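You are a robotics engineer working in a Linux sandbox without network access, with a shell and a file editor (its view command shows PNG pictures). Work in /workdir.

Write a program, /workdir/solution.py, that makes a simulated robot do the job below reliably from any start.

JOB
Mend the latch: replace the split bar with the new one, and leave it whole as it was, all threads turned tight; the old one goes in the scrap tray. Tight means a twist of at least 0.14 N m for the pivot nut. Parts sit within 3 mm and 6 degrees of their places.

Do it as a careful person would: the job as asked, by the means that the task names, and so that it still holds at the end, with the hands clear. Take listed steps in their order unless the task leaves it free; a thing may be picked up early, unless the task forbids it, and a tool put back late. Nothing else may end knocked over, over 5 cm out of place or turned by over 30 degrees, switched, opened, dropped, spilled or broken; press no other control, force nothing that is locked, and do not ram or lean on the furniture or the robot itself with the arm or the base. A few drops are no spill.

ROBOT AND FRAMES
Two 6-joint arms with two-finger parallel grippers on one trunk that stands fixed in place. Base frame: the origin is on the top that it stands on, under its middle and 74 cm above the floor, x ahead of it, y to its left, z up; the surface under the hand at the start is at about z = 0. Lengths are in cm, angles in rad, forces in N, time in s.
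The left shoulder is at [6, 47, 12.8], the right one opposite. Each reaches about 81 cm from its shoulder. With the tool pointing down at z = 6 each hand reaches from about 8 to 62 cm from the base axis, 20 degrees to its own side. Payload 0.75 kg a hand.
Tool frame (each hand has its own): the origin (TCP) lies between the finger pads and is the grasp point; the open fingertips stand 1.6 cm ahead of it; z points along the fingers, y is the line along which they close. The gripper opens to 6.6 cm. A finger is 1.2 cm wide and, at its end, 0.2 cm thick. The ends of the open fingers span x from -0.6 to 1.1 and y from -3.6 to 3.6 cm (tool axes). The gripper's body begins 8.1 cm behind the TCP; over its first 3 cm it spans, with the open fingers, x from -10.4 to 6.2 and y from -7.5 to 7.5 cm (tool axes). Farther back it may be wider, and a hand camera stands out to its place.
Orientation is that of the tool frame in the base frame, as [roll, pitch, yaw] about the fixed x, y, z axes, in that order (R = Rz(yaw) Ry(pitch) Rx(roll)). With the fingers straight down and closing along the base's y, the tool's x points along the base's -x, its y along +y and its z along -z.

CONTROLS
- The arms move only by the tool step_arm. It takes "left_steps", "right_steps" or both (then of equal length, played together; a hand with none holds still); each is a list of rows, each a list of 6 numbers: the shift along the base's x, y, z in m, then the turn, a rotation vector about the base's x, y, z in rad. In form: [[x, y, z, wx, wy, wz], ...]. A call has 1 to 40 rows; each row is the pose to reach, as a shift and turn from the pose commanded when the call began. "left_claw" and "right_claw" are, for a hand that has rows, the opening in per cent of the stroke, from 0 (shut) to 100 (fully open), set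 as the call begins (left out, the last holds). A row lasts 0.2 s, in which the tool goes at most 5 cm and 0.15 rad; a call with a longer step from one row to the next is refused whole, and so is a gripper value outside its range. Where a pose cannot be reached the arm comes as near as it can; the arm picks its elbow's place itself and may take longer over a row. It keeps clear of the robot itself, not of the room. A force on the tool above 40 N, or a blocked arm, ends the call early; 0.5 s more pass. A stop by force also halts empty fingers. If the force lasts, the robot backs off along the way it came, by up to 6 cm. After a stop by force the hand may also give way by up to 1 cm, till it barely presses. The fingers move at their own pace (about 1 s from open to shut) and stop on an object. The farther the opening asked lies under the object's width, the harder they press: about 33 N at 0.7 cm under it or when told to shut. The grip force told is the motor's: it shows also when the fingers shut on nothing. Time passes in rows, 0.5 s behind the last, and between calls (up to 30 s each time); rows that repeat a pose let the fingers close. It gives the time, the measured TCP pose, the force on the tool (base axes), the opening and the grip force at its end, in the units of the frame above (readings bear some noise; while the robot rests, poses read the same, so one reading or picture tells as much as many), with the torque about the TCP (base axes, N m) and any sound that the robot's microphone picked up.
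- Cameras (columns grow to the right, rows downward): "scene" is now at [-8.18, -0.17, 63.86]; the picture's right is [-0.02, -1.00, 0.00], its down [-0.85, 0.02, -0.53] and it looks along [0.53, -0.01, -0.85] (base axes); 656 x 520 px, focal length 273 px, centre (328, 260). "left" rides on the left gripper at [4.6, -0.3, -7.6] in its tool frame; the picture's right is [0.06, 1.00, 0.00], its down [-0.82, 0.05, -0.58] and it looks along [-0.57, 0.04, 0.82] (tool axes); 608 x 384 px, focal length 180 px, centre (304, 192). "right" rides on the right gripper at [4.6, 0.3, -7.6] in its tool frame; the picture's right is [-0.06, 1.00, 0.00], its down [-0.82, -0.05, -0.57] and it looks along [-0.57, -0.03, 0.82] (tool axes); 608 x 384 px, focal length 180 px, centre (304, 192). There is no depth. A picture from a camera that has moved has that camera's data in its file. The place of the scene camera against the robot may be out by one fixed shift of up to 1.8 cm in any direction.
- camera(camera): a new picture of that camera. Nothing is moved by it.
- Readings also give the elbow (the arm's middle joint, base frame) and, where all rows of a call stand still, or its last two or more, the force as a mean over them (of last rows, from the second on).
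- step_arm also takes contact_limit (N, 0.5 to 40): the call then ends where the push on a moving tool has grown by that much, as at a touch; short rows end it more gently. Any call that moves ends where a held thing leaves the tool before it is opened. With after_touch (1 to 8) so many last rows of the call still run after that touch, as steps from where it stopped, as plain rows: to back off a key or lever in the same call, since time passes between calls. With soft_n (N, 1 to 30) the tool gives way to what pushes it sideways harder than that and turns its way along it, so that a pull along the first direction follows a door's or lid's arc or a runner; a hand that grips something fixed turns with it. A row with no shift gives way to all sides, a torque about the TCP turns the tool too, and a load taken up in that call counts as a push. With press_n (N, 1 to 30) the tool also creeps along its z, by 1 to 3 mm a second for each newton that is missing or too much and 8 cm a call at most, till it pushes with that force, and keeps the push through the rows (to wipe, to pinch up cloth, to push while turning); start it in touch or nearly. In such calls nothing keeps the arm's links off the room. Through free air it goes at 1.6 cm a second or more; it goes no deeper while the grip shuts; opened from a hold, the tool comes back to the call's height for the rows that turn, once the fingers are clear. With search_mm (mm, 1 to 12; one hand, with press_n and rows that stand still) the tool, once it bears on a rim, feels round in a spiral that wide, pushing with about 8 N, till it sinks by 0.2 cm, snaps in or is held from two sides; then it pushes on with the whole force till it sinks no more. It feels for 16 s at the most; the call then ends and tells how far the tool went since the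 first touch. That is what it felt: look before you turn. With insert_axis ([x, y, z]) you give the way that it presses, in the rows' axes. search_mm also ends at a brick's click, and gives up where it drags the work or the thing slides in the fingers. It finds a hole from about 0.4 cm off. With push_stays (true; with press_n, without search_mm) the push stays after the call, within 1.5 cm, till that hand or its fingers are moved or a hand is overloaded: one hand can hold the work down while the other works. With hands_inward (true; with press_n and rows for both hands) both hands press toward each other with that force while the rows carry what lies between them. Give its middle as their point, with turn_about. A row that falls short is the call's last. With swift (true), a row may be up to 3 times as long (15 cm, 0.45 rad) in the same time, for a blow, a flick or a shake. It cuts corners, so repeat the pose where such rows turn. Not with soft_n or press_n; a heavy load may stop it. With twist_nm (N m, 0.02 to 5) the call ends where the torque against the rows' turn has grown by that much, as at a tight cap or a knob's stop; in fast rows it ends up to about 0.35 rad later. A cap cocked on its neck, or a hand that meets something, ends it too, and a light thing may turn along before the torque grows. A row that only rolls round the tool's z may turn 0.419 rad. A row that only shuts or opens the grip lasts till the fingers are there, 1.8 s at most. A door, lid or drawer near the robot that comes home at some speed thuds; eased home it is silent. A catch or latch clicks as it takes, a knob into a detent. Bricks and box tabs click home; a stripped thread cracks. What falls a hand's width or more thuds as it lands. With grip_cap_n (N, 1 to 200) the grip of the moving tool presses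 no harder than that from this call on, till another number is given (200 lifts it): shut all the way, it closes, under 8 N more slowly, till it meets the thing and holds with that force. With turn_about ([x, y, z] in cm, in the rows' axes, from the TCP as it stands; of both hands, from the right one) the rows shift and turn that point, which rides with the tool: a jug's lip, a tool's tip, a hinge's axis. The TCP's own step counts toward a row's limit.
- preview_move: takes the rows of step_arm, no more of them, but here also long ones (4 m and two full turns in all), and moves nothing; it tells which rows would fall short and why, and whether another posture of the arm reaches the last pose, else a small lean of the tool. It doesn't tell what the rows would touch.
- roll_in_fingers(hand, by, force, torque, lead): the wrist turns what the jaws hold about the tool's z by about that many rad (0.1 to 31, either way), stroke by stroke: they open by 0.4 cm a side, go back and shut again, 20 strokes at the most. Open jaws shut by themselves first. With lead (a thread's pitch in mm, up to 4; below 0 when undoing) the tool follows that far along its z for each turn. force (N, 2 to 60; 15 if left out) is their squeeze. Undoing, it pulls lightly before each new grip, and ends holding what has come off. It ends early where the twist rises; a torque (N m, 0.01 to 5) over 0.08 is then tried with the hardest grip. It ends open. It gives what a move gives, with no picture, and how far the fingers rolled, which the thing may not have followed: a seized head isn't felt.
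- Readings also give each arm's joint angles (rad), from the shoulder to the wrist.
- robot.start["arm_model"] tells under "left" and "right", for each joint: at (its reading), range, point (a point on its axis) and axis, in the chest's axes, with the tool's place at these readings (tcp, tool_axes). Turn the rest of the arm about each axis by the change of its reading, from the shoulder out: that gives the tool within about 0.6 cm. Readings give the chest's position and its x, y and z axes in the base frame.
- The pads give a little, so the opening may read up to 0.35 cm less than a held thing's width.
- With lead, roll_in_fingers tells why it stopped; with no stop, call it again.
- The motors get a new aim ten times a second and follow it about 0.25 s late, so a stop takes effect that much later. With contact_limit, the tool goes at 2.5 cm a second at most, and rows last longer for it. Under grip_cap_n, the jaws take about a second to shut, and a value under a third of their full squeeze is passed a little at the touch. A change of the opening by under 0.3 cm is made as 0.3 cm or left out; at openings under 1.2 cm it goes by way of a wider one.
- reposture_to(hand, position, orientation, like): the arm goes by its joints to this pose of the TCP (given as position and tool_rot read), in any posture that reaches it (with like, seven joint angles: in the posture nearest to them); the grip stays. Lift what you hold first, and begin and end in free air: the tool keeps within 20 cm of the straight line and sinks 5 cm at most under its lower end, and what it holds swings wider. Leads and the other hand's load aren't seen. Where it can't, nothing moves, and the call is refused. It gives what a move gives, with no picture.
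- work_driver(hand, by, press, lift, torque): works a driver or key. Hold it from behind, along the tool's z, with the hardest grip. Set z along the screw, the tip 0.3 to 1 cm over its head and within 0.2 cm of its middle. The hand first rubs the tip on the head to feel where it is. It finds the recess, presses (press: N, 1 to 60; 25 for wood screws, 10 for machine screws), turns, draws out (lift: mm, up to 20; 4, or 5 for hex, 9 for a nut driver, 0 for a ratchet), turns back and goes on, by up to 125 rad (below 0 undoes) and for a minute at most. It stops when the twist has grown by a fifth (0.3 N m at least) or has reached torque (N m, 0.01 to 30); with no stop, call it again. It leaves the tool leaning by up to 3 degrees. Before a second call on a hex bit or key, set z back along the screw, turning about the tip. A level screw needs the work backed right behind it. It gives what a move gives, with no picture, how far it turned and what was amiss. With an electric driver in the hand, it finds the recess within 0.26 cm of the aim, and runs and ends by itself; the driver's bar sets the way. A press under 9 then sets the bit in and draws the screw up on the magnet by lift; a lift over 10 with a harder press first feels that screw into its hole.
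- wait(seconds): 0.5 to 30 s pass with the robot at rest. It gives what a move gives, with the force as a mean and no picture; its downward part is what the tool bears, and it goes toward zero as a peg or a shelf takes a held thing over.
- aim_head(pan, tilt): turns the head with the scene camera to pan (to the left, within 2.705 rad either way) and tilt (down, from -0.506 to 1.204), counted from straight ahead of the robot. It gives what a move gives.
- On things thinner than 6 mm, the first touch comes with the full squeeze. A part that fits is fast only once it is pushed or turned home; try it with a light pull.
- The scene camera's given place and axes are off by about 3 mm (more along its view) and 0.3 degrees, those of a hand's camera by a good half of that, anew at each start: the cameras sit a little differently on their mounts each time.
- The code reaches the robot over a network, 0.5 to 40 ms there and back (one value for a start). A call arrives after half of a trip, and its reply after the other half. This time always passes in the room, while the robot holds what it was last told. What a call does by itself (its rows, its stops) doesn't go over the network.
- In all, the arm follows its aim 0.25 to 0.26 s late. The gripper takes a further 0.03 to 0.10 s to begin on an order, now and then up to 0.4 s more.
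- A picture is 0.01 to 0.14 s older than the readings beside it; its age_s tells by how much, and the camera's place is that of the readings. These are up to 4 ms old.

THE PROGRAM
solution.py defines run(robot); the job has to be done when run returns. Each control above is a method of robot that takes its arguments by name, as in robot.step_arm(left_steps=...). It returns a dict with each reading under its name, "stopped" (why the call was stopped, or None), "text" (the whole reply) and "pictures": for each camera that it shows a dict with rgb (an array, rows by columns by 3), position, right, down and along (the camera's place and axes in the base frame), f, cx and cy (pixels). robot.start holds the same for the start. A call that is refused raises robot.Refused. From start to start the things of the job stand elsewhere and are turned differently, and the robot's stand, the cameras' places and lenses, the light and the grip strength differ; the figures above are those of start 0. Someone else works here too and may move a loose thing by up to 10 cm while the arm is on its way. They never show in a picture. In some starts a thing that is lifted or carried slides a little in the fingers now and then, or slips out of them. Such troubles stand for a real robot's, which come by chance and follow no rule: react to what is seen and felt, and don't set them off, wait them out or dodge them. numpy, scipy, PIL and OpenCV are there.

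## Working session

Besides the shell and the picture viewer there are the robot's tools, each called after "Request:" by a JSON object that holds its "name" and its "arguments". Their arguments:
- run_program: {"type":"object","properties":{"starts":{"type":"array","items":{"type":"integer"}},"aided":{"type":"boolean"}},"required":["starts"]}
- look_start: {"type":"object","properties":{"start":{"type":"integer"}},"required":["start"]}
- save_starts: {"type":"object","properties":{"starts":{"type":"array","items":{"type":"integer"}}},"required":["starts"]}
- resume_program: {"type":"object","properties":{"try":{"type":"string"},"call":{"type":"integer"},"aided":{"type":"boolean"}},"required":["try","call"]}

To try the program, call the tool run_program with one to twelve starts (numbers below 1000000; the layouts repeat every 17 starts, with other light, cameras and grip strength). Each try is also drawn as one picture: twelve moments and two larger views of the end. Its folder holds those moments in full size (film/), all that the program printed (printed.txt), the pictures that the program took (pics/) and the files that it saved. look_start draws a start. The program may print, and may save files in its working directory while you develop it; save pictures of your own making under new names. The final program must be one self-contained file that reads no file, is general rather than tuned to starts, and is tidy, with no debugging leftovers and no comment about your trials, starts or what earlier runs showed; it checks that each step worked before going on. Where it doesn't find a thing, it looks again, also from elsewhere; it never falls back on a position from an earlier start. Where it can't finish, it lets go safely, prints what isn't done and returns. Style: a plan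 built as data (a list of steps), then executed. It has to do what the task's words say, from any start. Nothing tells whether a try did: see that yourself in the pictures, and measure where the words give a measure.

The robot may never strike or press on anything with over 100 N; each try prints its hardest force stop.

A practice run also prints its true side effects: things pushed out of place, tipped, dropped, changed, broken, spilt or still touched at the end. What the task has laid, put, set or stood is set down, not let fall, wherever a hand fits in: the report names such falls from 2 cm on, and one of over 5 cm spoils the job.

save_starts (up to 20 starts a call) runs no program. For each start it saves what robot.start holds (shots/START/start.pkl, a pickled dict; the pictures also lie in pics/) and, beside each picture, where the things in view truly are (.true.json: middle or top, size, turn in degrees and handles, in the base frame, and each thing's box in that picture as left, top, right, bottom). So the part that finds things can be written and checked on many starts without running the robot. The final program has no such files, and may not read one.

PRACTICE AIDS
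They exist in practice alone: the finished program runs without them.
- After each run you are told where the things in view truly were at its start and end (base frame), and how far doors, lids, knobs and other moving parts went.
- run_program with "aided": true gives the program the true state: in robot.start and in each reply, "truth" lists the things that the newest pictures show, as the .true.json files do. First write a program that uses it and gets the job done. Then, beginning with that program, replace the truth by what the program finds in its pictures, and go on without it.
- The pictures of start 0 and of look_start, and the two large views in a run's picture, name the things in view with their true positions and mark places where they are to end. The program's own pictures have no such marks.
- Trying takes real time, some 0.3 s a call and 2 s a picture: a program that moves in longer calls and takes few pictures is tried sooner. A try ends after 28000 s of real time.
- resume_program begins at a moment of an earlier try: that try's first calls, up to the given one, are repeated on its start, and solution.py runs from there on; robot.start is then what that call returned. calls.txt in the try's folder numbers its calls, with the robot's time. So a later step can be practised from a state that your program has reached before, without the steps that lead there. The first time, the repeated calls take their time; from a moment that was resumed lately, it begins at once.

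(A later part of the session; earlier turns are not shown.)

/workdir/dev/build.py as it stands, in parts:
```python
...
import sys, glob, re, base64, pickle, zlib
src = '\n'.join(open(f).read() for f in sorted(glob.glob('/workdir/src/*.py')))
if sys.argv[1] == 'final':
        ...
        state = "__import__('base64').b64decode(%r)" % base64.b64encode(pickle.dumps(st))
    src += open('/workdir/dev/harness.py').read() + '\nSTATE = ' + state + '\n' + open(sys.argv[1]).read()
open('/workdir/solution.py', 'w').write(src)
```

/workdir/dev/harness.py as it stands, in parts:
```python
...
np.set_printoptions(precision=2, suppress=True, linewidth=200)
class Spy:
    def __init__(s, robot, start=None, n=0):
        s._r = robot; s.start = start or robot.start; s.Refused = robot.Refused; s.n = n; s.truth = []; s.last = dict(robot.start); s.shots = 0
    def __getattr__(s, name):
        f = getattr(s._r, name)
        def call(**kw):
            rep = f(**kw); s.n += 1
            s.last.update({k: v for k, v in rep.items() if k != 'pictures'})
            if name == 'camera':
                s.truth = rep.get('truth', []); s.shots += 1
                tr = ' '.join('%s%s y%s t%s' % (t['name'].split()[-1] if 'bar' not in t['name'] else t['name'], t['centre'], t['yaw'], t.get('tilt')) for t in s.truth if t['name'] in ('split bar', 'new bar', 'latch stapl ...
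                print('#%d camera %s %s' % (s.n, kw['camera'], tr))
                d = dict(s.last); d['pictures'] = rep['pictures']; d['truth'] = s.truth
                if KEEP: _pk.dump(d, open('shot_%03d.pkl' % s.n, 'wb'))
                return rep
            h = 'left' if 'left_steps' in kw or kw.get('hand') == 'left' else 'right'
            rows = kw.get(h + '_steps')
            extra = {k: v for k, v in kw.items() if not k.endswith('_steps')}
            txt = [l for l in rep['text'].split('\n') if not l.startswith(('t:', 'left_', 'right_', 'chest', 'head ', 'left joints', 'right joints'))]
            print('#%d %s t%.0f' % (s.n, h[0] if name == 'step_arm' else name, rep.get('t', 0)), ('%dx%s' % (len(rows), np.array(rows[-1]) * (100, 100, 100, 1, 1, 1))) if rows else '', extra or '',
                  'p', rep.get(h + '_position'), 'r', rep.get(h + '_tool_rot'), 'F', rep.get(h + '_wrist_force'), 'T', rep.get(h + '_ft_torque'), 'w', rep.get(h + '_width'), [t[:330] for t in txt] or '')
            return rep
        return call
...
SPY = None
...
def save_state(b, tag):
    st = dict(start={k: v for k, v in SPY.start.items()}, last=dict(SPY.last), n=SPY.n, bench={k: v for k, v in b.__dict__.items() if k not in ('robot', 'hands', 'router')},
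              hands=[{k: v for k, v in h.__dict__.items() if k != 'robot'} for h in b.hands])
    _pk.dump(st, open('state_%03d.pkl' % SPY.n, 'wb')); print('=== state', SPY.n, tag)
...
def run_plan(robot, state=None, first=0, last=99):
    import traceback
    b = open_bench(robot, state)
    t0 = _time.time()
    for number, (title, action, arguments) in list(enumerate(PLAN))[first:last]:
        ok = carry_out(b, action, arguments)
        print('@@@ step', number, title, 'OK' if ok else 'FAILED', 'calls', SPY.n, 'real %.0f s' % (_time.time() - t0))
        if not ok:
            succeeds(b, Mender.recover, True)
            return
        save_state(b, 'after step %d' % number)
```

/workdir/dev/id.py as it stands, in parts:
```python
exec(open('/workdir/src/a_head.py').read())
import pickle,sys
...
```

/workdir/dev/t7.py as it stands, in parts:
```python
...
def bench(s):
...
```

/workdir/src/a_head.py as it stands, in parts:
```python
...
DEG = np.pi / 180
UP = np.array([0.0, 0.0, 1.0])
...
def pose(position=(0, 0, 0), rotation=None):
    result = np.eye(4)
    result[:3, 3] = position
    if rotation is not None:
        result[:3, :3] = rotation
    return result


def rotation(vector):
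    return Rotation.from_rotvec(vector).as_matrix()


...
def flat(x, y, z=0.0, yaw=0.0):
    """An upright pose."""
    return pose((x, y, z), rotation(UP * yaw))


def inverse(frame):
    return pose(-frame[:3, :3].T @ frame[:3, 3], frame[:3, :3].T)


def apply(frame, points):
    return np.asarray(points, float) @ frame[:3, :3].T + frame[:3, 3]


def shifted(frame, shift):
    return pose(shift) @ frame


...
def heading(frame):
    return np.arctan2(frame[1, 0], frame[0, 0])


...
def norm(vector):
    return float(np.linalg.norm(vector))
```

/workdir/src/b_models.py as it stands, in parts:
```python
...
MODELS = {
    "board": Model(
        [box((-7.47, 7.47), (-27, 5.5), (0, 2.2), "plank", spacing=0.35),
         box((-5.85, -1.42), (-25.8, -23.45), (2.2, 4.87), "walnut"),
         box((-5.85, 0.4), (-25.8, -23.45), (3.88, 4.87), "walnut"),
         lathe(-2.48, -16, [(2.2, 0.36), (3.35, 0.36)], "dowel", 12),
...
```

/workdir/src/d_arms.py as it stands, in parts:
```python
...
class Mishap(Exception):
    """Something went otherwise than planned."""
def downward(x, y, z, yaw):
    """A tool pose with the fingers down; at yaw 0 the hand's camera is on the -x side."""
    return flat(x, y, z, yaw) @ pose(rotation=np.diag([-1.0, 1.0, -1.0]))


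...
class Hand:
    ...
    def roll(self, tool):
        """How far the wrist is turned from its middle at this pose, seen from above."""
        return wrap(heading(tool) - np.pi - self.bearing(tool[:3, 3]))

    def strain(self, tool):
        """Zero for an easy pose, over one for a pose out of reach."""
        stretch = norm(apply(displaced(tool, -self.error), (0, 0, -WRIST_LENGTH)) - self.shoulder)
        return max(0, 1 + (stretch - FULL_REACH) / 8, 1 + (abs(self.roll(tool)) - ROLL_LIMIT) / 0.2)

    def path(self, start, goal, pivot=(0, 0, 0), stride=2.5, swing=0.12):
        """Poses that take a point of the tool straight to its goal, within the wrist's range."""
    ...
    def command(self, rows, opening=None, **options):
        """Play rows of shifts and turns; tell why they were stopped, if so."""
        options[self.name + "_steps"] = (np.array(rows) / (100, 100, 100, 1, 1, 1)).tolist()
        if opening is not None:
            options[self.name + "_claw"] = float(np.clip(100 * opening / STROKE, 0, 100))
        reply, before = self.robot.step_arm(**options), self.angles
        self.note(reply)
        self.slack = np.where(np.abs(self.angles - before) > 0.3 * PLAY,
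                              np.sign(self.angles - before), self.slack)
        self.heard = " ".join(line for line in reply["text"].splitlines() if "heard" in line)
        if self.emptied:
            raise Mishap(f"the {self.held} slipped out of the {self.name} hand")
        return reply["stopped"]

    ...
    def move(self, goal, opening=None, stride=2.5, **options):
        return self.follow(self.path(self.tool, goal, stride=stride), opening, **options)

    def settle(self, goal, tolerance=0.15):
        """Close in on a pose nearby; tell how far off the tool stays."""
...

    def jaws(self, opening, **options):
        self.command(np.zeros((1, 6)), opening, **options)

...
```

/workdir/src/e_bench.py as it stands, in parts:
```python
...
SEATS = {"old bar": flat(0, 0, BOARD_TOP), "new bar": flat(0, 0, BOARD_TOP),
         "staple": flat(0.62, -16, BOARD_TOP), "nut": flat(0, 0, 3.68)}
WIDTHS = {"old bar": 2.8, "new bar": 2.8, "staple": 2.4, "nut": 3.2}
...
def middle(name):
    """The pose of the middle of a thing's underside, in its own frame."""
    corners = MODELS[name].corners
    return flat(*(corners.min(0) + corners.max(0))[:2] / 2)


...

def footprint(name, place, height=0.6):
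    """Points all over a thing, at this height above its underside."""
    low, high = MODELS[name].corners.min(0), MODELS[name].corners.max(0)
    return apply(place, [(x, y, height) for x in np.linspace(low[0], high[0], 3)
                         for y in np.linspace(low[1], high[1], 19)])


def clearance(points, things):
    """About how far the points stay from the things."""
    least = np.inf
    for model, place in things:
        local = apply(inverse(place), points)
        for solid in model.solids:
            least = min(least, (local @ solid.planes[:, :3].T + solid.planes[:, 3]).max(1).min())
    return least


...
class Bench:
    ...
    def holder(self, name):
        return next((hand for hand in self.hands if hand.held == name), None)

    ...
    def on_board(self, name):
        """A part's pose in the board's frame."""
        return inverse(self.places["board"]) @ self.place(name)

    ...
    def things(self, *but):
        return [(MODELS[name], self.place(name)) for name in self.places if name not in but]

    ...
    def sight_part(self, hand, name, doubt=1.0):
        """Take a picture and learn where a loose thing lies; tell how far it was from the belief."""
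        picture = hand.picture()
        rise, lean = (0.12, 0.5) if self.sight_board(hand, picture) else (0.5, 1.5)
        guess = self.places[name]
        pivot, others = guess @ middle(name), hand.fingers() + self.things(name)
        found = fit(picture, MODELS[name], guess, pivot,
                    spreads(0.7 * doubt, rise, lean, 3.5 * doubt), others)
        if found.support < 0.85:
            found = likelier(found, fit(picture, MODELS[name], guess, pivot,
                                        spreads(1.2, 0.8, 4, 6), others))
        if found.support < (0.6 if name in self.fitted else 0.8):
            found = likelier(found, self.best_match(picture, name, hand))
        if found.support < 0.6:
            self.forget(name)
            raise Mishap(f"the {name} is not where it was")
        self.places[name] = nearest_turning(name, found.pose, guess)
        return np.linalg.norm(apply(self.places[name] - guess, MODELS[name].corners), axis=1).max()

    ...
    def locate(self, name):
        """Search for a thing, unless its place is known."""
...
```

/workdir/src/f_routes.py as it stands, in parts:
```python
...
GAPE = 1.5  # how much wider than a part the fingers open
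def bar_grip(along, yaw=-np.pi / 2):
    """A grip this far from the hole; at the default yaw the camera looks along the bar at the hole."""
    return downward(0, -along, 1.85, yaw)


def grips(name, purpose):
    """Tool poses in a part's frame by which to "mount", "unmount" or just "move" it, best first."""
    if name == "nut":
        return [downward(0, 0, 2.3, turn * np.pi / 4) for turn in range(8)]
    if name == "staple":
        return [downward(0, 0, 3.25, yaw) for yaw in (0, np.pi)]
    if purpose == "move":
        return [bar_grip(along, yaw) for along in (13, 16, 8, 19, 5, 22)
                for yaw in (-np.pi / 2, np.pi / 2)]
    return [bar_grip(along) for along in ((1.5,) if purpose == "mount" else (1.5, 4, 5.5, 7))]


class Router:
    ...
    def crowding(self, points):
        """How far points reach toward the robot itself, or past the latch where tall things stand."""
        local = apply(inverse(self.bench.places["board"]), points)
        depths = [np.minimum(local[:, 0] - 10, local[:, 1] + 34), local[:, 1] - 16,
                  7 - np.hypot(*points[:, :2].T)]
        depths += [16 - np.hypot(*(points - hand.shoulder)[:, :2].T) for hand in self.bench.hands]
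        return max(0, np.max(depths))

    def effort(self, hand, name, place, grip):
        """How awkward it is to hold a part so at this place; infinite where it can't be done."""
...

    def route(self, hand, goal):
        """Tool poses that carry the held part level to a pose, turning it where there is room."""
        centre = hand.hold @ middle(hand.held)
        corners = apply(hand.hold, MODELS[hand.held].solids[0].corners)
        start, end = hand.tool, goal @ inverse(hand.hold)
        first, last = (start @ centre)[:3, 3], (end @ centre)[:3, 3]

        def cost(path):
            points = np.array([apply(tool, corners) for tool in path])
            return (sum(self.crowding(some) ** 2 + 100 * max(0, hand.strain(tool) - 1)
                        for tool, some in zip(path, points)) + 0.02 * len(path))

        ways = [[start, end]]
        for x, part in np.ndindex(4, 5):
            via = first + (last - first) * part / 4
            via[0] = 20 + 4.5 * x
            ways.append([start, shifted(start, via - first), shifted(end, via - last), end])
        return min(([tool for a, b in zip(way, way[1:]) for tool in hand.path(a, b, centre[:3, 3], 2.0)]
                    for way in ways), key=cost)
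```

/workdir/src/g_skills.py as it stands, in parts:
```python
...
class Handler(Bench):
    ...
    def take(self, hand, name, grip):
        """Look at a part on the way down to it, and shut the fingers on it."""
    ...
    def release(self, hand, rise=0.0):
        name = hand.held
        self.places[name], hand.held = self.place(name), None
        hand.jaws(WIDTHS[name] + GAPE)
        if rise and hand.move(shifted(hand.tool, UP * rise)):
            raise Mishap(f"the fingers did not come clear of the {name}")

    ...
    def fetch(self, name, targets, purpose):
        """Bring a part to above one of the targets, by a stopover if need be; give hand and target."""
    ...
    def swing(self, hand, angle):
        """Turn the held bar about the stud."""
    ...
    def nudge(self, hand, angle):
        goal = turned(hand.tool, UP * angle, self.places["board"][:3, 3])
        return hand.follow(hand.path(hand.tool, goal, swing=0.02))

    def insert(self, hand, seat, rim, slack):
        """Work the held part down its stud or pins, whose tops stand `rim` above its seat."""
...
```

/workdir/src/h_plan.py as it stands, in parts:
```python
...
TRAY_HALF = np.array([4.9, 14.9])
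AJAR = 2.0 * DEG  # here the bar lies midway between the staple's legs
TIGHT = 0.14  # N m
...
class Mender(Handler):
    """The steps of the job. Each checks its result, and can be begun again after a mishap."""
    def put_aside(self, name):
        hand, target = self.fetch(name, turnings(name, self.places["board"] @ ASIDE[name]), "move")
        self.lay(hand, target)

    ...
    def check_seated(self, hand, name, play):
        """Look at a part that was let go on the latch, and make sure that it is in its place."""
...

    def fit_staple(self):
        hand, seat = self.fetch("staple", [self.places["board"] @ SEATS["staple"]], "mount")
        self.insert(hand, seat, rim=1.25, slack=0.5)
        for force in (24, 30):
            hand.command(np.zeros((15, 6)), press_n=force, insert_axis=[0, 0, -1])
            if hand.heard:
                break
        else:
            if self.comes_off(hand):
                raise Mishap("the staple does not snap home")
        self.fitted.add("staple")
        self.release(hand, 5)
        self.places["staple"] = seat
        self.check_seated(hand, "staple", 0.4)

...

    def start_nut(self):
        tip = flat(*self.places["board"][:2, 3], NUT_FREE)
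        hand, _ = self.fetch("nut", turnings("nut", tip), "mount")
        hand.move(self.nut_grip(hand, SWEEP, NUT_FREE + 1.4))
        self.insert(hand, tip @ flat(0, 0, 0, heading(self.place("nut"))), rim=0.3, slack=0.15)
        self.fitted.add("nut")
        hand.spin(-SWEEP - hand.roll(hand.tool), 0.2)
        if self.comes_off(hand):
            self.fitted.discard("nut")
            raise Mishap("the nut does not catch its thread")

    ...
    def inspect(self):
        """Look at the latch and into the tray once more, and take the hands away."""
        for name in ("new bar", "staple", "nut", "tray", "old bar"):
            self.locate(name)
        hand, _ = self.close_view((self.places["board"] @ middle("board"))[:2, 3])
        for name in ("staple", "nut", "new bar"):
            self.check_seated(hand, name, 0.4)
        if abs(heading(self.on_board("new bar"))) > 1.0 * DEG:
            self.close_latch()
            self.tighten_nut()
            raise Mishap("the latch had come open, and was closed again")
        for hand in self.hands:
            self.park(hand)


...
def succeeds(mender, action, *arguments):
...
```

```bash
cd /workdir && cat > dev/ed.py <<'E'
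def sub(f,a,b,n=1):
    f='/workdir/'+f
    s=open(f).read(); assert s.count(a)>=1,(f,a); assert n==0 or s.count(a)==n,(s.count(a),a); open(f,'w').write(s.replace(a,b))
def between(f,a,b,new):
    f='/workdir/'+f
    s=open(f).read(); i=s.index(a); j=s.index(b,i+1) if b else len(s); open(f,'w').write(s[:i]+new+s[j:])
A='src/a_head.py'; B='src/b_models.py'; C='src/c_vision.py'; D='src/d_arms.py'; E='src/e_bench.py'; F='src/f_routes.py'; G='src/g_skills.py'; H='src/h_plan.py'
E
python3 - <<'X'
import sys; sys.path.insert(0,'/workdir/dev')
from ed import *
sub(D,'''        self.heard = " ".join(line for line in reply["text"].splitlines() if "heard" in line)
''','''        self.heard += " ".join(line for line in reply["text"].splitlines() if "heard" in line)
''')
sub(D,'''    def jaws(self''','''    def press(self, force):
        """Push straight down with this force, and let off again."""
        for newtons, rows in ((force, 15), (1, 8)):
            self.command(np.zeros((rows, 6)), press_n=newtons, insert_axis=[0, 0, -1])

    def jaws(self''')
between(E,'def footprint(','def clearance(','''def levelled(name, place):
    """The pose without the lean that a thing can't have at rest: only a bar's end may lie higher."""
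    spot = place @ middle(name)
    slope = np.arcsin(spot[2, 1]) if name.endswith("bar") else 0
    return flat(*spot[:3, 3], heading(spot)) @ pose(rotation=rotation((slope, 0, 0))) @ inverse(middle(name))


def footprint(name, place, height=0.6):
    """Points all over a thing, at this height above its underside."""
    xs, ys = (np.linspace(low, high, int((high - low) / 1.5) + 2) for low, high in
              zip(MODELS[name].corners.min(0)[:2], MODELS[name].corners.max(0)[:2]))
    return apply(place, [(x, y, height) for x in xs for y in ys])


''')
sub(E,'''        guess = self.places[name]
''','''        guess = levelled(name, self.places[name])
''')
between(F,'    def route(',None,'''    def route(self, hand, goal):
        """Tool poses that carry the held part level to a pose, turning it where there is room."""
        centre = hand.hold @ middle(hand.held)
        underside, others = footprint(hand.held, hand.hold, 0), self.bench.things(hand.held)
        start, end = hand.tool, goal @ inverse(hand.hold)
        first, last = (start @ centre)[:3, 3], (end @ centre)[:3, 3]

        def through(corners):
            return [tool for a, b in zip(corners, corners[1:]) for tool in hand.path(a, b, centre[:3, 3], 2)]

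        def room(path):
            return clearance(np.vstack([apply(tool, underside) for tool in path]), others)

        def cost(path):
            return (sum(self.crowding(apply(tool, underside)) ** 2 + 100 * max(0, hand.strain(tool) - 1)
                        for tool in path) + 0.02 * len(path) + max(0, 1.5 - room(path)))

        ways = [[start, end]]
        for x, part in np.ndindex(4, 5):
            via = first + (last - first) * part / 4
            via[0] = 20 + 4.5 * x
            ways.append([start, shifted(start, via - first), shifted(end, via - last), end])
        way = min(ways, key=lambda corners: cost(through(corners)))
        for _ in range(10):
            if room(through(way)) < 0.5:
                way = [shifted(corner, UP * 0.5) for corner in way]
        return through([start] + way)
''')
between(H,'    def fit_staple(','    def start_nut(','''    def bar_off(self, angle):
        return abs(heading(self.on_board("new bar")) - angle)

    def turn_bar(self, angle, beyond=0.0):
        """Swing the new bar on its stud to an angle, and lean on it a little beyond if so asked."""
        hand = self.holder("new bar")
        if not hand:
            takings = [(self.router.effort(one, "new bar", self.places["new bar"], grip), one, grip)
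                       for one in self.hands for grip in (bar_grip(5.5), bar_grip(7))]
            _, hand, grip = min(takings, key=lambda taking: taking[0])
            self.take(hand, "new bar", grip)
        self.swing(hand, angle)
        if beyond:
            self.nudge(hand, beyond)
        self.release(hand, 5)
        self.check_seated(hand, "new bar", 0.4)

    def fit_staple(self):
        self.locate("new bar")
        if self.holder("new bar") or self.bar_off(AJAR) > 1.6 * DEG:
            if self.holder("staple"):
                self.put_aside("staple")
            self.turn_bar(AJAR)
        hand, seat = self.fetch("staple", [self.places["board"] @ SEATS["staple"]], "mount")
        self.sight_part(hand, "new bar", 0.3)
        if self.bar_off(AJAR) > 2 * DEG:
            raise Mishap("the new bar lies in the way of the staple")
        hand.heard = ""
        self.insert(hand, seat, rim=1.25, slack=0.5)
        self.fitted.add("staple")
        self.release(hand, 3)
        self.places["staple"] = seat
        self.check_seated(hand, "staple", 0.7)
        self.snap_home(hand, seat)
        self.check_seated(hand, "staple", 0.4)

    def snap_home(self, hand, seat):
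        """Press on the staple with the shut fingertips till it is heard to snap on."""
        grip = min(grips("staple", "mount"), key=lambda one: abs(hand.roll(seat @ one) - hand.roll(hand.tool)))
        hand.jaws(0)
        for along, force in ((0, 24), (0, 30), (2.5, 30), (-2.5, 30)):
            hand.settle(seat @ pose((along, 0, 1.9)) @ grip, 0.3)
            hand.press(force)
            hand.move(seat @ pose((along, 0, 4)) @ grip)
            if hand.heard.rfind("snap") > hand.heard.rfind("pop"):
                hand.jaws(WIDTHS["staple"] + GAPE)
                return
        raise Mishap("the staple does not snap home")

    def close_latch(self):
        self.locate("new bar")
        self.turn_bar(0, -1 * DEG)
        if self.bar_off(0) > 0.8 * DEG:
            raise Mishap("the latch is not closed")

''')
sub(H,'''        if abs(heading(self.on_board("new bar"))) > 1.0 * DEG:''','''        if self.bar_off(0) > 1.0 * DEG:''')
sub(H,'AJAR = 2.0 * DEG','AJAR = 2.3 * DEG')
sub(F,'downward(0, 0, 3.25, yaw)','downward(0, 0, 3.3, yaw)')

# harness: log to a file, note discrepancies with the truth
f='dev/harness.py'
sub(f,"class Spy:","""_log = open('log.txt', 'w', buffering=1); _print = print
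def print(*a):
    _print(*a, file=_log)
    if str(a[0]).startswith(('Mishap', 'Not done', '!!')): _print('#%d' % SPY.n, *a)
NAMES = {'split bar': 'old bar', 'new bar': 'new bar', 'latch staple': 'staple', 'pivot nut': 'nut', 'scrap tray': 'tray'}
BENCH_ = [None]; _seen = {}
def watch(truth):
    b = BENCH_[0]
    for t in truth:
        name = NAMES.get(t['name'])
        if not name or b is None: continue
        held = b.holder(name) is not None; c = np.array(t['centre']); old = _seen.get(name); _seen[name] = (c, held, t['tilt'])
        if old and not held and not old[1] and (norm(c - old[0]) > 1.6 or abs(t['tilt'] - old[2]) > 8): print('!! %s went %s -> %s tilt %s' % (name, old[0], c, t['tilt']))
class Spy:""")
sub(f,"s.shots += 1\n","s.shots += 1; watch(s.truth)\n")
sub(f,"'latch staple', 'pivot nut'))","'latch staple', 'pivot nut', 'scrap tray'))")
sub(f,"    t0 = _time.time()\n","    t0 = _time.time(); BENCH_[0] = b\n")
sub(f,"            succeeds(b, Mender.recover, True)\n            return\n","            succeeds(b, Mender.recover, True); print('Not done', title)\n            return\n")
sub(f,"        save_state(b, 'after step %d' % number)","        save_state(b, 'after step %d' % number)\n    _print('ALL DONE', [h.heard for h in b.hands])")
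X
cat > dev/s.sh <<'E'
#!/bin/bash
# summary of runs
for d in "$@"; do for r in runs/$d*; do echo -n "== ${r#runs/} "; f=$r/log.txt; [ -f $f ] || f=$r/printed.txt; grep -hE "^Mishap|^!!|@@@|heard|Traceback|Error|^Not done|stopped in row.*(blocked|above|40)" $f | sed -E 's/^(#[0-9]+) .*heard: ([^]]*)\]/\1 \2/; s/^@@@ step ([0-9]+) .* OK calls ([0-9]+) real ([0-9]+) s/[\1 #\2]/;s/^@@@ step ([0-9]+) .* FAILED calls ([0-9]+) real ([0-9]+) s/[\1 FAILED #\2]/; s/Mishap: the/M:/' | cut -c1-140 | tr '\n' ' '; echo; done; done
E
python3 dev/build.py dev/full.py; python3 -c "
import ast;ast.parse(open('/workdir/solution.py').read())"; rm -rf runs/0[01]*/{fit,shot}_*
```

```text
(no output)
```

Request:
{"name": "run_program", "arguments": {"starts": [6,8,9,10,12,13,14,15,16,17,18,19], "aided": true}}

```text
start 6: the program ran to its end; ended at 481 s after 261 calls; force stops 0; side effects: none; picture: runs/024_start6/film.png
truly, at the start (base frame, cm): new bar middle [12.5, -20.9, 2.0], turned -33.0 degrees; latch staple middle [38.3, -18.0, 3.6], turned -90.0 degrees; latch keeper middle [34.9, -26.6, 3.6], turned -90.0 degrees; pivot nut middle [37.7, -2.0, 4.9], turned -90.0 degrees; split bar middle [37.7, -14.0, 4.2], turned -90.0 degrees; latch scrap top [36.7, -42.0, 0.4], turned -90.0 degrees; scrap tray middle [36.7, -42.0, 1.5], turned -90.0 degrees; drum clamp plate middle [24.4, 54.8, 2.2], turned -90.0 degrees; setting plate middle [24.4, 60.0, 2.1], turned -90.0 degrees; shoe spring middle [26.3, 32.9, 1.4], turned -90.0 degrees; shoe spring middle [22.5, 32.9, 1.4], turned -90.0 degrees; front shoe middle [24.4, 27.1, 2.5], turned -90.0 degrees
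truly, at the end (base frame, cm): new bar middle [12.5, -20.9, 2.0], turned -33.0 degrees; latch staple middle [38.3, -18.0, 3.6], turned -90.0 degrees; latch keeper middle [34.9, -26.6, 3.6], turned -90.0 degrees; pivot nut middle [33.9, -4.2, 3.8], turned 95.0 degrees; split bar middle [37.7, -14.0, 4.2], turned -90.0 degrees; latch scrap top [36.7, -42.0, 0.4], turned -90.0 degrees; front shoe middle [24.4, 27.1, 2.5], turned -90.0 degrees; scrap tray middle [36.7, -42.0, 1.5], turned -90.0 degrees; shoe spring middle [22.5, 32.9, 1.4], turned -90.0 degrees; shoe spring middle [26.3, 32.9, 1.4], turned -90.0 degrees; latch leaflet middle [57.5, -7.8, 13.3], turned -93.0 degrees; drum clamp plate middle [24.4, 54.8, 2.2], turned -90.0 degrees; setting plate middle [24.4, 60.0, 2.1], turned -90.0 degrees
#77 Mishap: the nut slipped out of the right hand
#81 !! nut went [37.7 -2.   4.9] -> [33.9 -4.2  3.8] tilt 93
#105 Mishap: the nut is nowhere to be seen
#131 Mishap: the nut is nowhere to be seen
#157 Mishap: the nut is nowhere to be seen
#183 Mishap: the nut is nowhere to be seen
#209 Mishap: the nut is nowhere to be seen
#235 Mishap: the nut is nowhere to be seen
#261 Mishap: the nut is nowhere to be seen
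#261 Not done unscrew the pivot nut and lay it aside

start 8: the program ran to its end; ended at 361 s after 181 calls; force stops 1, the hardest at 40 N; side effects: none; picture: runs/024_start8/film.png
truly, at the start (base frame, cm): new bar middle [19.8, -2.2, 2.0], turned -67.0 degrees; latch staple middle [38.3, -13.0, 3.6], turned -90.0 degrees; latch keeper middle [34.9, -21.6, 3.6], turned -90.0 degrees; pivot nut middle [37.7, 3.0, 4.9], turned -90.0 degrees; split bar middle [37.7, -9.0, 4.2], turned -90.0 degrees; latch scrap top [36.7, -37.0, 0.4], turned -90.0 degrees; shoe spring middle [26.3, 37.9, 1.4], turned -90.0 degrees; shoe spring middle [22.5, 37.9, 1.4], turned -90.0 degrees; front shoe middle [24.4, 32.1, 2.5], turned -90.0 degrees; scrap tray middle [36.7, -37.0, 1.5], turned -90.0 degrees
truly, at the end (base frame, cm): new bar middle [19.8, -2.2, 2.0], turned -67.0 degrees; latch staple middle [33.7, -3.5, 3.6], turned 2.0 degrees; latch keeper middle [35.0, -21.6, 3.6], turned -90.0 degrees; pivot nut middle [33.2, 5.5, 3.5], turned -28.0 degrees; split bar middle [36.8, -8.7, 5.7], turned -94.0 degrees; latch scrap top [36.7, -37.0, 0.4], turned -90.0 degrees; latch leaflet middle [58.9, -1.4, 13.3], turned -91.0 degrees; front shoe middle [24.4, 32.1, 2.5], turned -90.0 degrees; shoe spring middle [26.3, 37.9, 1.4], turned -90.0 degrees; shoe spring middle [22.5, 37.9, 1.4], turned -90.0 degrees; scrap tray middle [36.7, -37.0, 1.5], turned -90.0 degrees; drum clamp plate middle [24.4, 59.8, 2.2], turned -90.0 degrees; setting plate middle [24.4, 65.0, 2.1], turned -90.0 degrees
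#123 Mishap: the old bar slipped out of the right hand
#132 Mishap: the old bar is not where it was
#140 !! staple went [ 32.3 -10.1   3.6] -> [33.7 -3.5  3.6] tilt 0
#140 Mishap: the old bar is not where it was
#148 Mishap: the old bar is not where it was
#156 Mishap: the old bar is not where it was
#164 Mishap: the old bar is not where it was
#172 Mishap: the old bar is not where it was
#180 Mishap: the old bar is not where it was
#181 Not done lay the split bar in the scrap tray

start 9: the program ran to its end; ended at 634 s after 393 calls; force stops 0; side effects: none; picture: runs/024_start9/film.png
truly, at the start (base frame, cm): new bar middle [22.4, -12.0, 2.0], turned -2.0 degrees; latch staple middle [38.3, 2.0, 3.6], turned -90.0 degrees; latch keeper middle [35.0, -6.6, 3.6], turned -90.0 degrees; pivot nut middle [37.7, 18.0, 4.9], turned -90.0 degrees; split bar middle [37.7, 6.0, 4.2], turned -90.0 degrees; latch scrap top [36.7, -22.0, 0.4], turned -90.0 degrees; scrap tray middle [36.7, -22.0, 1.5], turned -90.0 degrees; latch leaflet middle [59.1, 13.0, 13.3], turned -92.0 degrees; front shoe middle [24.4, 47.1, 2.5], turned -90.0 degrees
truly, at the end (base frame, cm): new bar middle [37.7, 6.1, 4.2], turned -90.0 degrees; latch staple middle [38.3, 2.0, 3.6], turned -90.0 degrees; latch keeper middle [35.0, -6.6, 3.6], turned -90.0 degrees; pivot nut middle [37.7, 18.0, 4.9], turned 135.0 degrees; split bar middle [36.9, -22.2, 2.4], turned -180.0 degrees; latch scrap top [36.7, -22.0, 0.4], turned -90.0 degrees; front shoe middle [24.4, 47.1, 2.5], turned -90.0 degrees; shoe spring middle [26.3, 52.9, 1.4], turned -90.0 degrees; shoe spring middle [22.5, 52.9, 1.4], turned -90.0 degrees; scrap tray middle [36.7, -22.0, 1.5], turned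 -90.0 degrees; latch leaflet middle [59.1, 13.0, 13.3], turned -92.0 degrees
#248 Mishap: the staple does not snap home
ALL DONE ['heard: snap', '']

start 10: the program ran to its end; ended at 523 s after 316 calls; force stops 0; side effects: none; picture: runs/024_start10/film.png
truly, at the start (base frame, cm): new bar middle [16.6, -9.9, 2.0], turned -56.0 degrees; latch staple middle [38.3, -13.0, 3.6], turned -90.0 degrees; latch keeper middle [35.0, -21.6, 3.6], turned -90.0 degrees; pivot nut middle [37.7, 3.0, 4.9], turned -90.0 degrees; split bar middle [37.7, -9.0, 4.2], turned -90.0 degrees; latch scrap top [36.7, -37.0, 0.4], turned -90.0 degrees; scrap tray middle [36.7, -37.0, 1.5], turned -90.0 degrees; front shoe middle [24.4, 32.1, 2.5], turned -90.0 degrees; latch leaflet middle [61.8, -8.7, 13.3], turned -91.0 degrees; shoe spring middle [26.3, 37.9, 1.4], turned -90.0 degrees; shoe spring middle [22.5, 37.9, 1.4], turned -90.0 degrees
truly, at the end (base frame, cm): new bar middle [37.7, -9.0, 4.2], turned -90.0 degrees; latch staple middle [38.3, -13.0, 3.6], turned -90.0 degrees; latch keeper middle [35.0, -21.6, 3.6], turned -90.0 degrees; pivot nut middle [37.7, 3.0, 4.9], turned 175.0 degrees; split bar middle [37.0, -36.8, 2.4], turned 1.0 degrees; latch scrap top [36.7, -37.0, 0.4], turned -90.0 degrees; front shoe middle [24.4, 32.1, 2.5], turned -90.0 degrees; shoe spring middle [22.5, 37.9, 1.4], turned -90.0 degrees; shoe spring middle [26.3, 37.9, 1.4], turned -90.0 degrees; scrap tray middle [36.7, -37.0, 1.5], turned -90.0 degrees; drum clamp plate middle [24.4, 59.8, 2.2], turned -90.0 degrees; setting plate middle [24.4, 65.0, 2.1], turned -90.0 degrees
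ALL DONE ['', 'heard: snap']

start 12: the program ran to its end; ended at 309 s after 180 calls; force stops 2, the hardest at 53 N; side effects: none; picture: runs/024_start12/film.png
truly, at the start (base frame, cm): new bar middle [15.4, 3.5, 2.0], turned -57.0 degrees; latch staple middle [38.3, -8.0, 3.6], turned -90.0 degrees; latch keeper middle [34.9, -16.6, 3.6], turned -90.0 degrees; pivot nut middle [37.7, 8.0, 4.9], turned -90.0 degrees; split bar middle [37.7, -4.0, 4.2], turned -90.0 degrees; latch scrap top [36.7, -32.0, 0.4], turned -90.0 degrees; scrap tray middle [36.7, -32.0, 1.5], turned -90.0 degrees; latch leaflet middle [56.9, 0.9, 13.3], turned -88.0 degrees; front shoe middle [24.4, 37.1, 2.5], turned -90.0 degrees; shoe spring middle [26.3, 42.9, 1.4], turned -90.0 degrees; shoe spring middle [22.5, 42.9, 1.4], turned -90.0 degrees
truly, at the end (base frame, cm): new bar middle [15.4, 3.5, 2.0], turned -57.0 degrees; latch staple middle [32.3, -4.9, 3.6], turned -1.0 degrees; latch keeper middle [34.9, -16.6, 3.6], turned -90.0 degrees; pivot nut middle [33.1, 10.6, 3.5], turned 9.0 degrees; split bar middle [14.3, -16.5, 2.0], turned -89.0 degrees; front shoe middle [24.4, 37.1, 2.5], turned -90.0 degrees; shoe spring middle [22.5, 42.9, 1.4], turned -90.0 degrees; shoe spring middle [26.3, 42.9, 1.4], turned -90.0 degrees; scrap tray middle [36.7, -32.0, 1.5], turned -90.0 degrees; drum clamp plate middle [24.4, 64.8, 2.2], turned -90.0 degrees
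#133 Mishap: the fingers met something on their way to the old bar
#139 Mishap: the fingers met something on their way to the old bar
#145 Mishap: the fingers met something on their way to the old bar
#153 Mishap: the right hand met something
#161 Mishap: the right hand met something
#167 Mishap: the fingers met something on their way to the old bar
#173 Mishap: the fingers met something on their way to the old bar
#179 Mishap: the fingers met something on their way to the old bar
#180 Not done lay the split bar in the scrap tray

start 13: the program ran to its end; ended at 604 s after 386 calls; force stops 0; side effects: none; picture: runs/024_start13/film.png
truly, at the start (base frame, cm): new bar middle [18.4, 14.3, 2.0], turned 51.0 degrees; latch staple middle [38.3, 2.0, 3.6], turned -90.0 degrees; latch keeper middle [34.9, -6.6, 3.6], turned -90.0 degrees; pivot nut middle [37.7, 18.0, 4.9], turned -90.0 degrees; split bar middle [37.7, 6.0, 4.2], turned -90.0 degrees; latch scrap top [36.7, -22.0, 0.4], turned -90.0 degrees; scrap tray middle [36.7, -22.0, 1.5], turned -90.0 degrees; latch leaflet middle [58.6, 8.1, 13.3], turned -82.0 degrees; front shoe middle [24.4, 47.1, 2.5], turned -90.0 degrees; shoe spring middle [26.3, 52.9, 1.4], turned -90.0 degrees; shoe spring middle [22.5, 52.9, 1.4], turned -90.0 degrees
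truly, at the end (base frame, cm): new bar middle [37.7, 5.9, 4.2], turned -90.0 degrees; latch staple middle [38.3, 2.0, 3.6], turned -90.0 degrees; latch keeper middle [34.9, -6.6, 3.6], turned -90.0 degrees; pivot nut middle [37.7, 18.0, 4.9], turned -173.0 degrees; split bar middle [36.9, -22.0, 2.4], turned -180.0 degrees; latch scrap top [36.7, -22.0, 0.4], turned -90.0 degrees; front shoe middle [24.4, 47.1, 2.5], turned -90.0 degrees; shoe spring middle [22.5, 52.9, 1.4], turned -90.0 degrees; scrap tray middle [36.7, -22.0, 1.5], turned -90.0 degrees; drum clamp plate middle [24.4, 74.8, 2.2], turned -90.0 degrees
#210 Mishap: the latch board is not in sight
#249 Mishap: the staple does not snap home
ALL DONE ['heard: snap', '']

start 14: the program ran to its end; ended at 600 s after 379 calls; force stops 6, the hardest at 51 N; side effects: none; picture: runs/024_start14/film.png
truly, at the start (base frame, cm): new bar middle [20.4, 3.8, 2.0], turned 69.0 degrees; latch staple middle [38.3, 2.0, 3.6], turned -90.0 degrees; latch keeper middle [35.0, -6.6, 3.6], turned -90.0 degrees; pivot nut middle [37.7, 18.0, 4.9], turned -90.0 degrees; split bar middle [37.7, 6.0, 4.2], turned -90.0 degrees; latch scrap top [36.7, -22.0, 0.4], turned -90.0 degrees; scrap tray middle [36.7, -22.0, 1.5], turned -90.0 degrees; latch leaflet middle [59.1, 6.7, 13.3], turned -94.0 degrees; front shoe middle [24.4, 47.1, 2.5], turned -90.0 degrees
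truly, at the end (base frame, cm): new bar middle [37.7, 6.0, 4.2], turned -90.0 degrees; latch staple middle [38.3, 2.0, 3.6], turned -90.0 degrees; latch keeper middle [35.0, -6.6, 3.6], turned -90.0 degrees; pivot nut middle [37.7, 18.0, 4.9], turned -176.0 degrees; split bar middle [36.8, -21.9, 2.4], turned -180.0 degrees; latch scrap top [36.7, -22.0, 0.4], turned -90.0 degrees; front shoe middle [24.4, 47.1, 2.5], turned -90.0 degrees; shoe spring middle [22.5, 52.9, 1.4], turned -90.0 degrees; scrap tray middle [36.7, -22.0, 1.5], turned -90.0 degrees
#101 !! nut went [33.2 20.5  3.5] -> [33.5 17.5  3.5] tilt 0
#350 Mishap: the fingers did not come clear of the nut
#352 Mishap: the left hand did not get through
#354 Mishap: the left hand did not get through
ALL DONE ['heard: snap', '']

start 15: the program ran to its end; ended at 580 s after 355 calls; force stops 0; side effects: none; picture: runs/024_start15/film.png
truly, at the start (base frame, cm): new bar middle [18.9, 12.7, 2.0], turned -54.0 degrees; latch staple middle [38.3, 2.0, 3.6], turned -90.0 degrees; latch keeper middle [34.9, -6.6, 3.6], turned -90.0 degrees; pivot nut middle [37.7, 18.0, 4.9], turned -90.0 degrees; split bar middle [37.7, 6.0, 4.2], turned -90.0 degrees; latch scrap top [36.7, -22.0, 0.4], turned -90.0 degrees; scrap tray middle [36.7, -22.0, 1.5], turned -90.0 degrees; latch leaflet middle [57.0, 14.6, 13.3], turned -89.0 degrees; front shoe middle [24.4, 47.1, 2.5], turned -90.0 degrees; shoe spring middle [26.3, 52.9, 1.4], turned -90.0 degrees; shoe spring middle [22.5, 52.9, 1.4], turned -90.0 degrees
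truly, at the end (base frame, cm): new bar middle [37.6, 6.1, 4.2], turned -90.0 degrees; latch staple middle [38.3, 2.0, 3.6], turned -90.0 degrees; latch keeper middle [34.9, -6.6, 3.6], turned -90.0 degrees; pivot nut middle [37.7, 18.0, 4.9], turned -174.0 degrees; split bar middle [37.0, -22.1, 2.4], turned 179.0 degrees; latch scrap top [36.7, -22.0, 0.4], turned -90.0 degrees; front shoe middle [24.4, 47.1, 2.5], turned -90.0 degrees; shoe spring middle [22.5, 52.9, 1.4], turned -90.0 degrees; shoe spring middle [26.3, 52.9, 1.4], turned -90.0 degrees; scrap tray middle [36.7, -22.0, 1.5], turned -90.0 degrees; latch leaflet middle [57.0, 14.6, 13.3], turned -89.0 degrees
#267 Mishap: the nut does not catch its thread
ALL DONE ['heard: snap', '']

start 16: the program ran to its end; ended at 690 s after 440 calls; force stops 0; side effects: none; picture: runs/024_start16/film.png
truly, at the start (base frame, cm): new bar middle [17.4, -6.2, 2.0], turned 128.0 degrees; latch staple middle [38.3, -18.0, 3.6], turned -90.0 degrees; latch keeper middle [34.9, -26.6, 3.6], turned -90.0 degrees; pivot nut middle [37.7, -2.0, 4.9], turned -90.0 degrees; split bar middle [37.7, -14.0, 4.2], turned -90.0 degrees; latch scrap top [36.7, -42.0, 0.4], turned -90.0 degrees; scrap tray middle [36.7, -42.0, 1.5], turned -90.0 degrees; shoe spring middle [26.3, 32.9, 1.4], turned -90.0 degrees; shoe spring middle [22.5, 32.9, 1.4], turned -90.0 degrees; front shoe middle [24.4, 27.1, 2.5], turned -90.0 degrees; latch leaflet middle [59.8, -11.0, 13.3], turned -98.0 degrees
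truly, at the end (base frame, cm): new bar middle [37.7, -13.9, 4.2], turned -90.0 degrees; latch staple middle [38.3, -18.0, 3.6], turned -90.0 degrees; latch keeper middle [34.9, -26.6, 3.6], turned -90.0 degrees; pivot nut middle [37.7, -2.0, 4.9], turned -34.0 degrees; split bar middle [36.5, -41.5, 2.4], turned 1.0 degrees; latch scrap top [36.7, -42.0, 0.4], turned -90.0 degrees; front shoe middle [24.4, 27.1, 2.5], turned -90.0 degrees; shoe spring middle [22.5, 32.9, 1.4], turned -90.0 degrees; shoe spring middle [26.3, 32.9, 1.4], turned -90.0 degrees; scrap tray middle [36.7, -42.0, 1.5], turned -90.0 degrees; drum clamp plate middle [24.4, 54.8, 2.2], turned -90.0 degrees; setting plate middle [24.4, 60.0, 2.1], turned -90.0 degrees
#173 Mishap: the new bar does not go on
#205 Mishap: the new bar does not go on
#289 Mishap: the staple does not snap home
ALL DONE ['', 'heard: snap']

start 17: the program ran to its end; ended at 572 s after 339 calls; force stops 0; side effects: none; picture: runs/024_start17/film.png
truly, at the start (base frame, cm): new bar middle [30.8, -11.5, 2.0], turned -176.0 degrees; latch staple middle [38.3, 2.0, 3.6], turned -90.0 degrees; latch keeper middle [34.9, -6.6, 3.6], turned -90.0 degrees; pivot nut middle [37.7, 18.0, 4.9], turned -90.0 degrees; split bar middle [37.7, 6.0, 4.2], turned -90.0 degrees; latch scrap top [36.7, -22.0, 0.4], turned -90.0 degrees; scrap tray middle [36.7, -22.0, 1.5], turned -90.0 degrees; latch leaflet middle [59.9, 11.9, 13.3], turned -89.0 degrees; front shoe middle [24.4, 47.1, 2.5], turned -90.0 degrees
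truly, at the end (base frame, cm): new bar middle [37.6, 6.0, 4.2], turned -90.0 degrees; latch staple middle [38.3, 2.0, 3.6], turned -90.0 degrees; latch keeper middle [34.9, -6.6, 3.6], turned -90.0 degrees; pivot nut middle [37.7, 18.0, 4.9], turned 160.0 degrees; split bar middle [36.5, -22.1, 2.4], turned -179.0 degrees; latch scrap top [36.7, -22.0, 0.4], turned -90.0 degrees; front shoe middle [24.4, 47.1, 2.5], turned -90.0 degrees; shoe spring middle [26.3, 52.9, 1.4], turned -90.0 degrees; shoe spring middle [22.5, 52.9, 1.4], turned -90.0 degrees; scrap tray middle [36.7, -22.0, 1.5], turned -90.0 degrees; latch leaflet middle [59.9, 11.9, 13.3], turned -89.0 degrees
ALL DONE ['heard: snap', '']

start 18: the program ran to its end; ended at 593 s after 365 calls; force stops 0; side effects: none; picture: runs/024_start18/film.png
truly, at the start (base frame, cm): new bar middle [14.8, 13.3, 2.0], turned 68.0 degrees; latch staple middle [38.3, 2.0, 3.6], turned -90.0 degrees; latch keeper middle [35.0, -6.6, 3.6], turned -90.0 degrees; pivot nut middle [37.7, 18.0, 4.9], turned -90.0 degrees; split bar middle [37.7, 6.0, 4.2], turned -90.0 degrees; latch scrap top [36.7, -22.0, 0.4], turned -90.0 degrees; scrap tray middle [36.7, -22.0, 1.5], turned -90.0 degrees; latch leaflet middle [58.7, 12.2, 13.3], turned -90.0 degrees; front shoe middle [24.4, 47.1, 2.5], turned -90.0 degrees; shoe spring middle [26.3, 52.9, 1.4], turned -90.0 degrees; shoe spring middle [22.5, 52.9, 1.4], turned -90.0 degrees
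truly, at the end (base frame, cm): new bar middle [37.6, 6.0, 4.2], turned -90.0 degrees; latch staple middle [38.3, 2.0, 3.6], turned -90.0 degrees; latch keeper middle [35.0, -6.6, 3.6], turned -90.0 degrees; pivot nut middle [37.7, 18.0, 4.9], turned 179.0 degrees; split bar middle [37.0, -22.1, 2.4], turned 179.0 degrees; latch scrap top [36.7, -22.0, 0.4], turned -90.0 degrees; front shoe middle [24.4, 47.1, 2.5], turned -90.0 degrees; shoe spring middle [26.3, 52.9, 1.4], turned -90.0 degrees; shoe spring middle [22.5, 52.9, 1.4], turned -90.0 degrees; scrap tray middle [36.7, -22.0, 1.5], turned -90.0 degrees; latch leaflet middle [58.7, 12.2, 13.3], turned -90.0 degrees
#18 Mishap: the nut slipped out of the left hand
ALL DONE ['heard: snap', '']

start 19: the program ran to its end; ended at 529 s after 313 calls; force stops 0; side effects: none; picture: runs/024_start19/film.png
truly, at the start (base frame, cm): new bar middle [24.6, 13.2, 2.0], turned 88.0 degrees; latch staple middle [38.3, 2.0, 3.6], turned -90.0 degrees; latch keeper middle [35.0, -6.6, 3.6], turned -90.0 degrees; pivot nut middle [37.7, 18.0, 4.9], turned -90.0 degrees; split bar middle [37.7, 6.0, 4.2], turned -90.0 degrees; latch scrap top [36.7, -22.0, 0.4], turned -90.0 degrees; scrap tray middle [36.7, -22.0, 1.5], turned -90.0 degrees; latch leaflet middle [57.9, 17.4, 13.3], turned -92.0 degrees; front shoe middle [24.4, 47.1, 2.5], turned -90.0 degrees; shoe spring middle [26.3, 52.9, 1.4], turned -90.0 degrees; shoe spring middle [22.5, 52.9, 1.4], turned -90.0 degrees
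truly, at the end (base frame, cm): new bar middle [37.6, 6.1, 4.2], turned -90.0 degrees; latch staple middle [38.3, 2.0, 3.6], turned -90.0 degrees; latch keeper middle [35.0, -6.6, 3.6], turned -90.0 degrees; pivot nut middle [37.7, 18.0, 4.9], turned -134.0 degrees; split bar middle [36.7, -22.0, 2.4], turned -180.0 degrees; latch scrap top [36.7, -22.0, 0.4], turned -90.0 degrees; front shoe middle [24.4, 47.1, 2.5], turned -90.0 degrees; shoe spring middle [22.5, 52.9, 1.4], turned -90.0 degrees; shoe spring middle [26.3, 52.9, 1.4], turned -90.0 degrees; scrap tray middle [36.7, -22.0, 1.5], turned -90.0 degrees; latch leaflet middle [57.9, 17.4, 13.3], turned -92.0 degrees
ALL DONE ['heard: snap', '']
```

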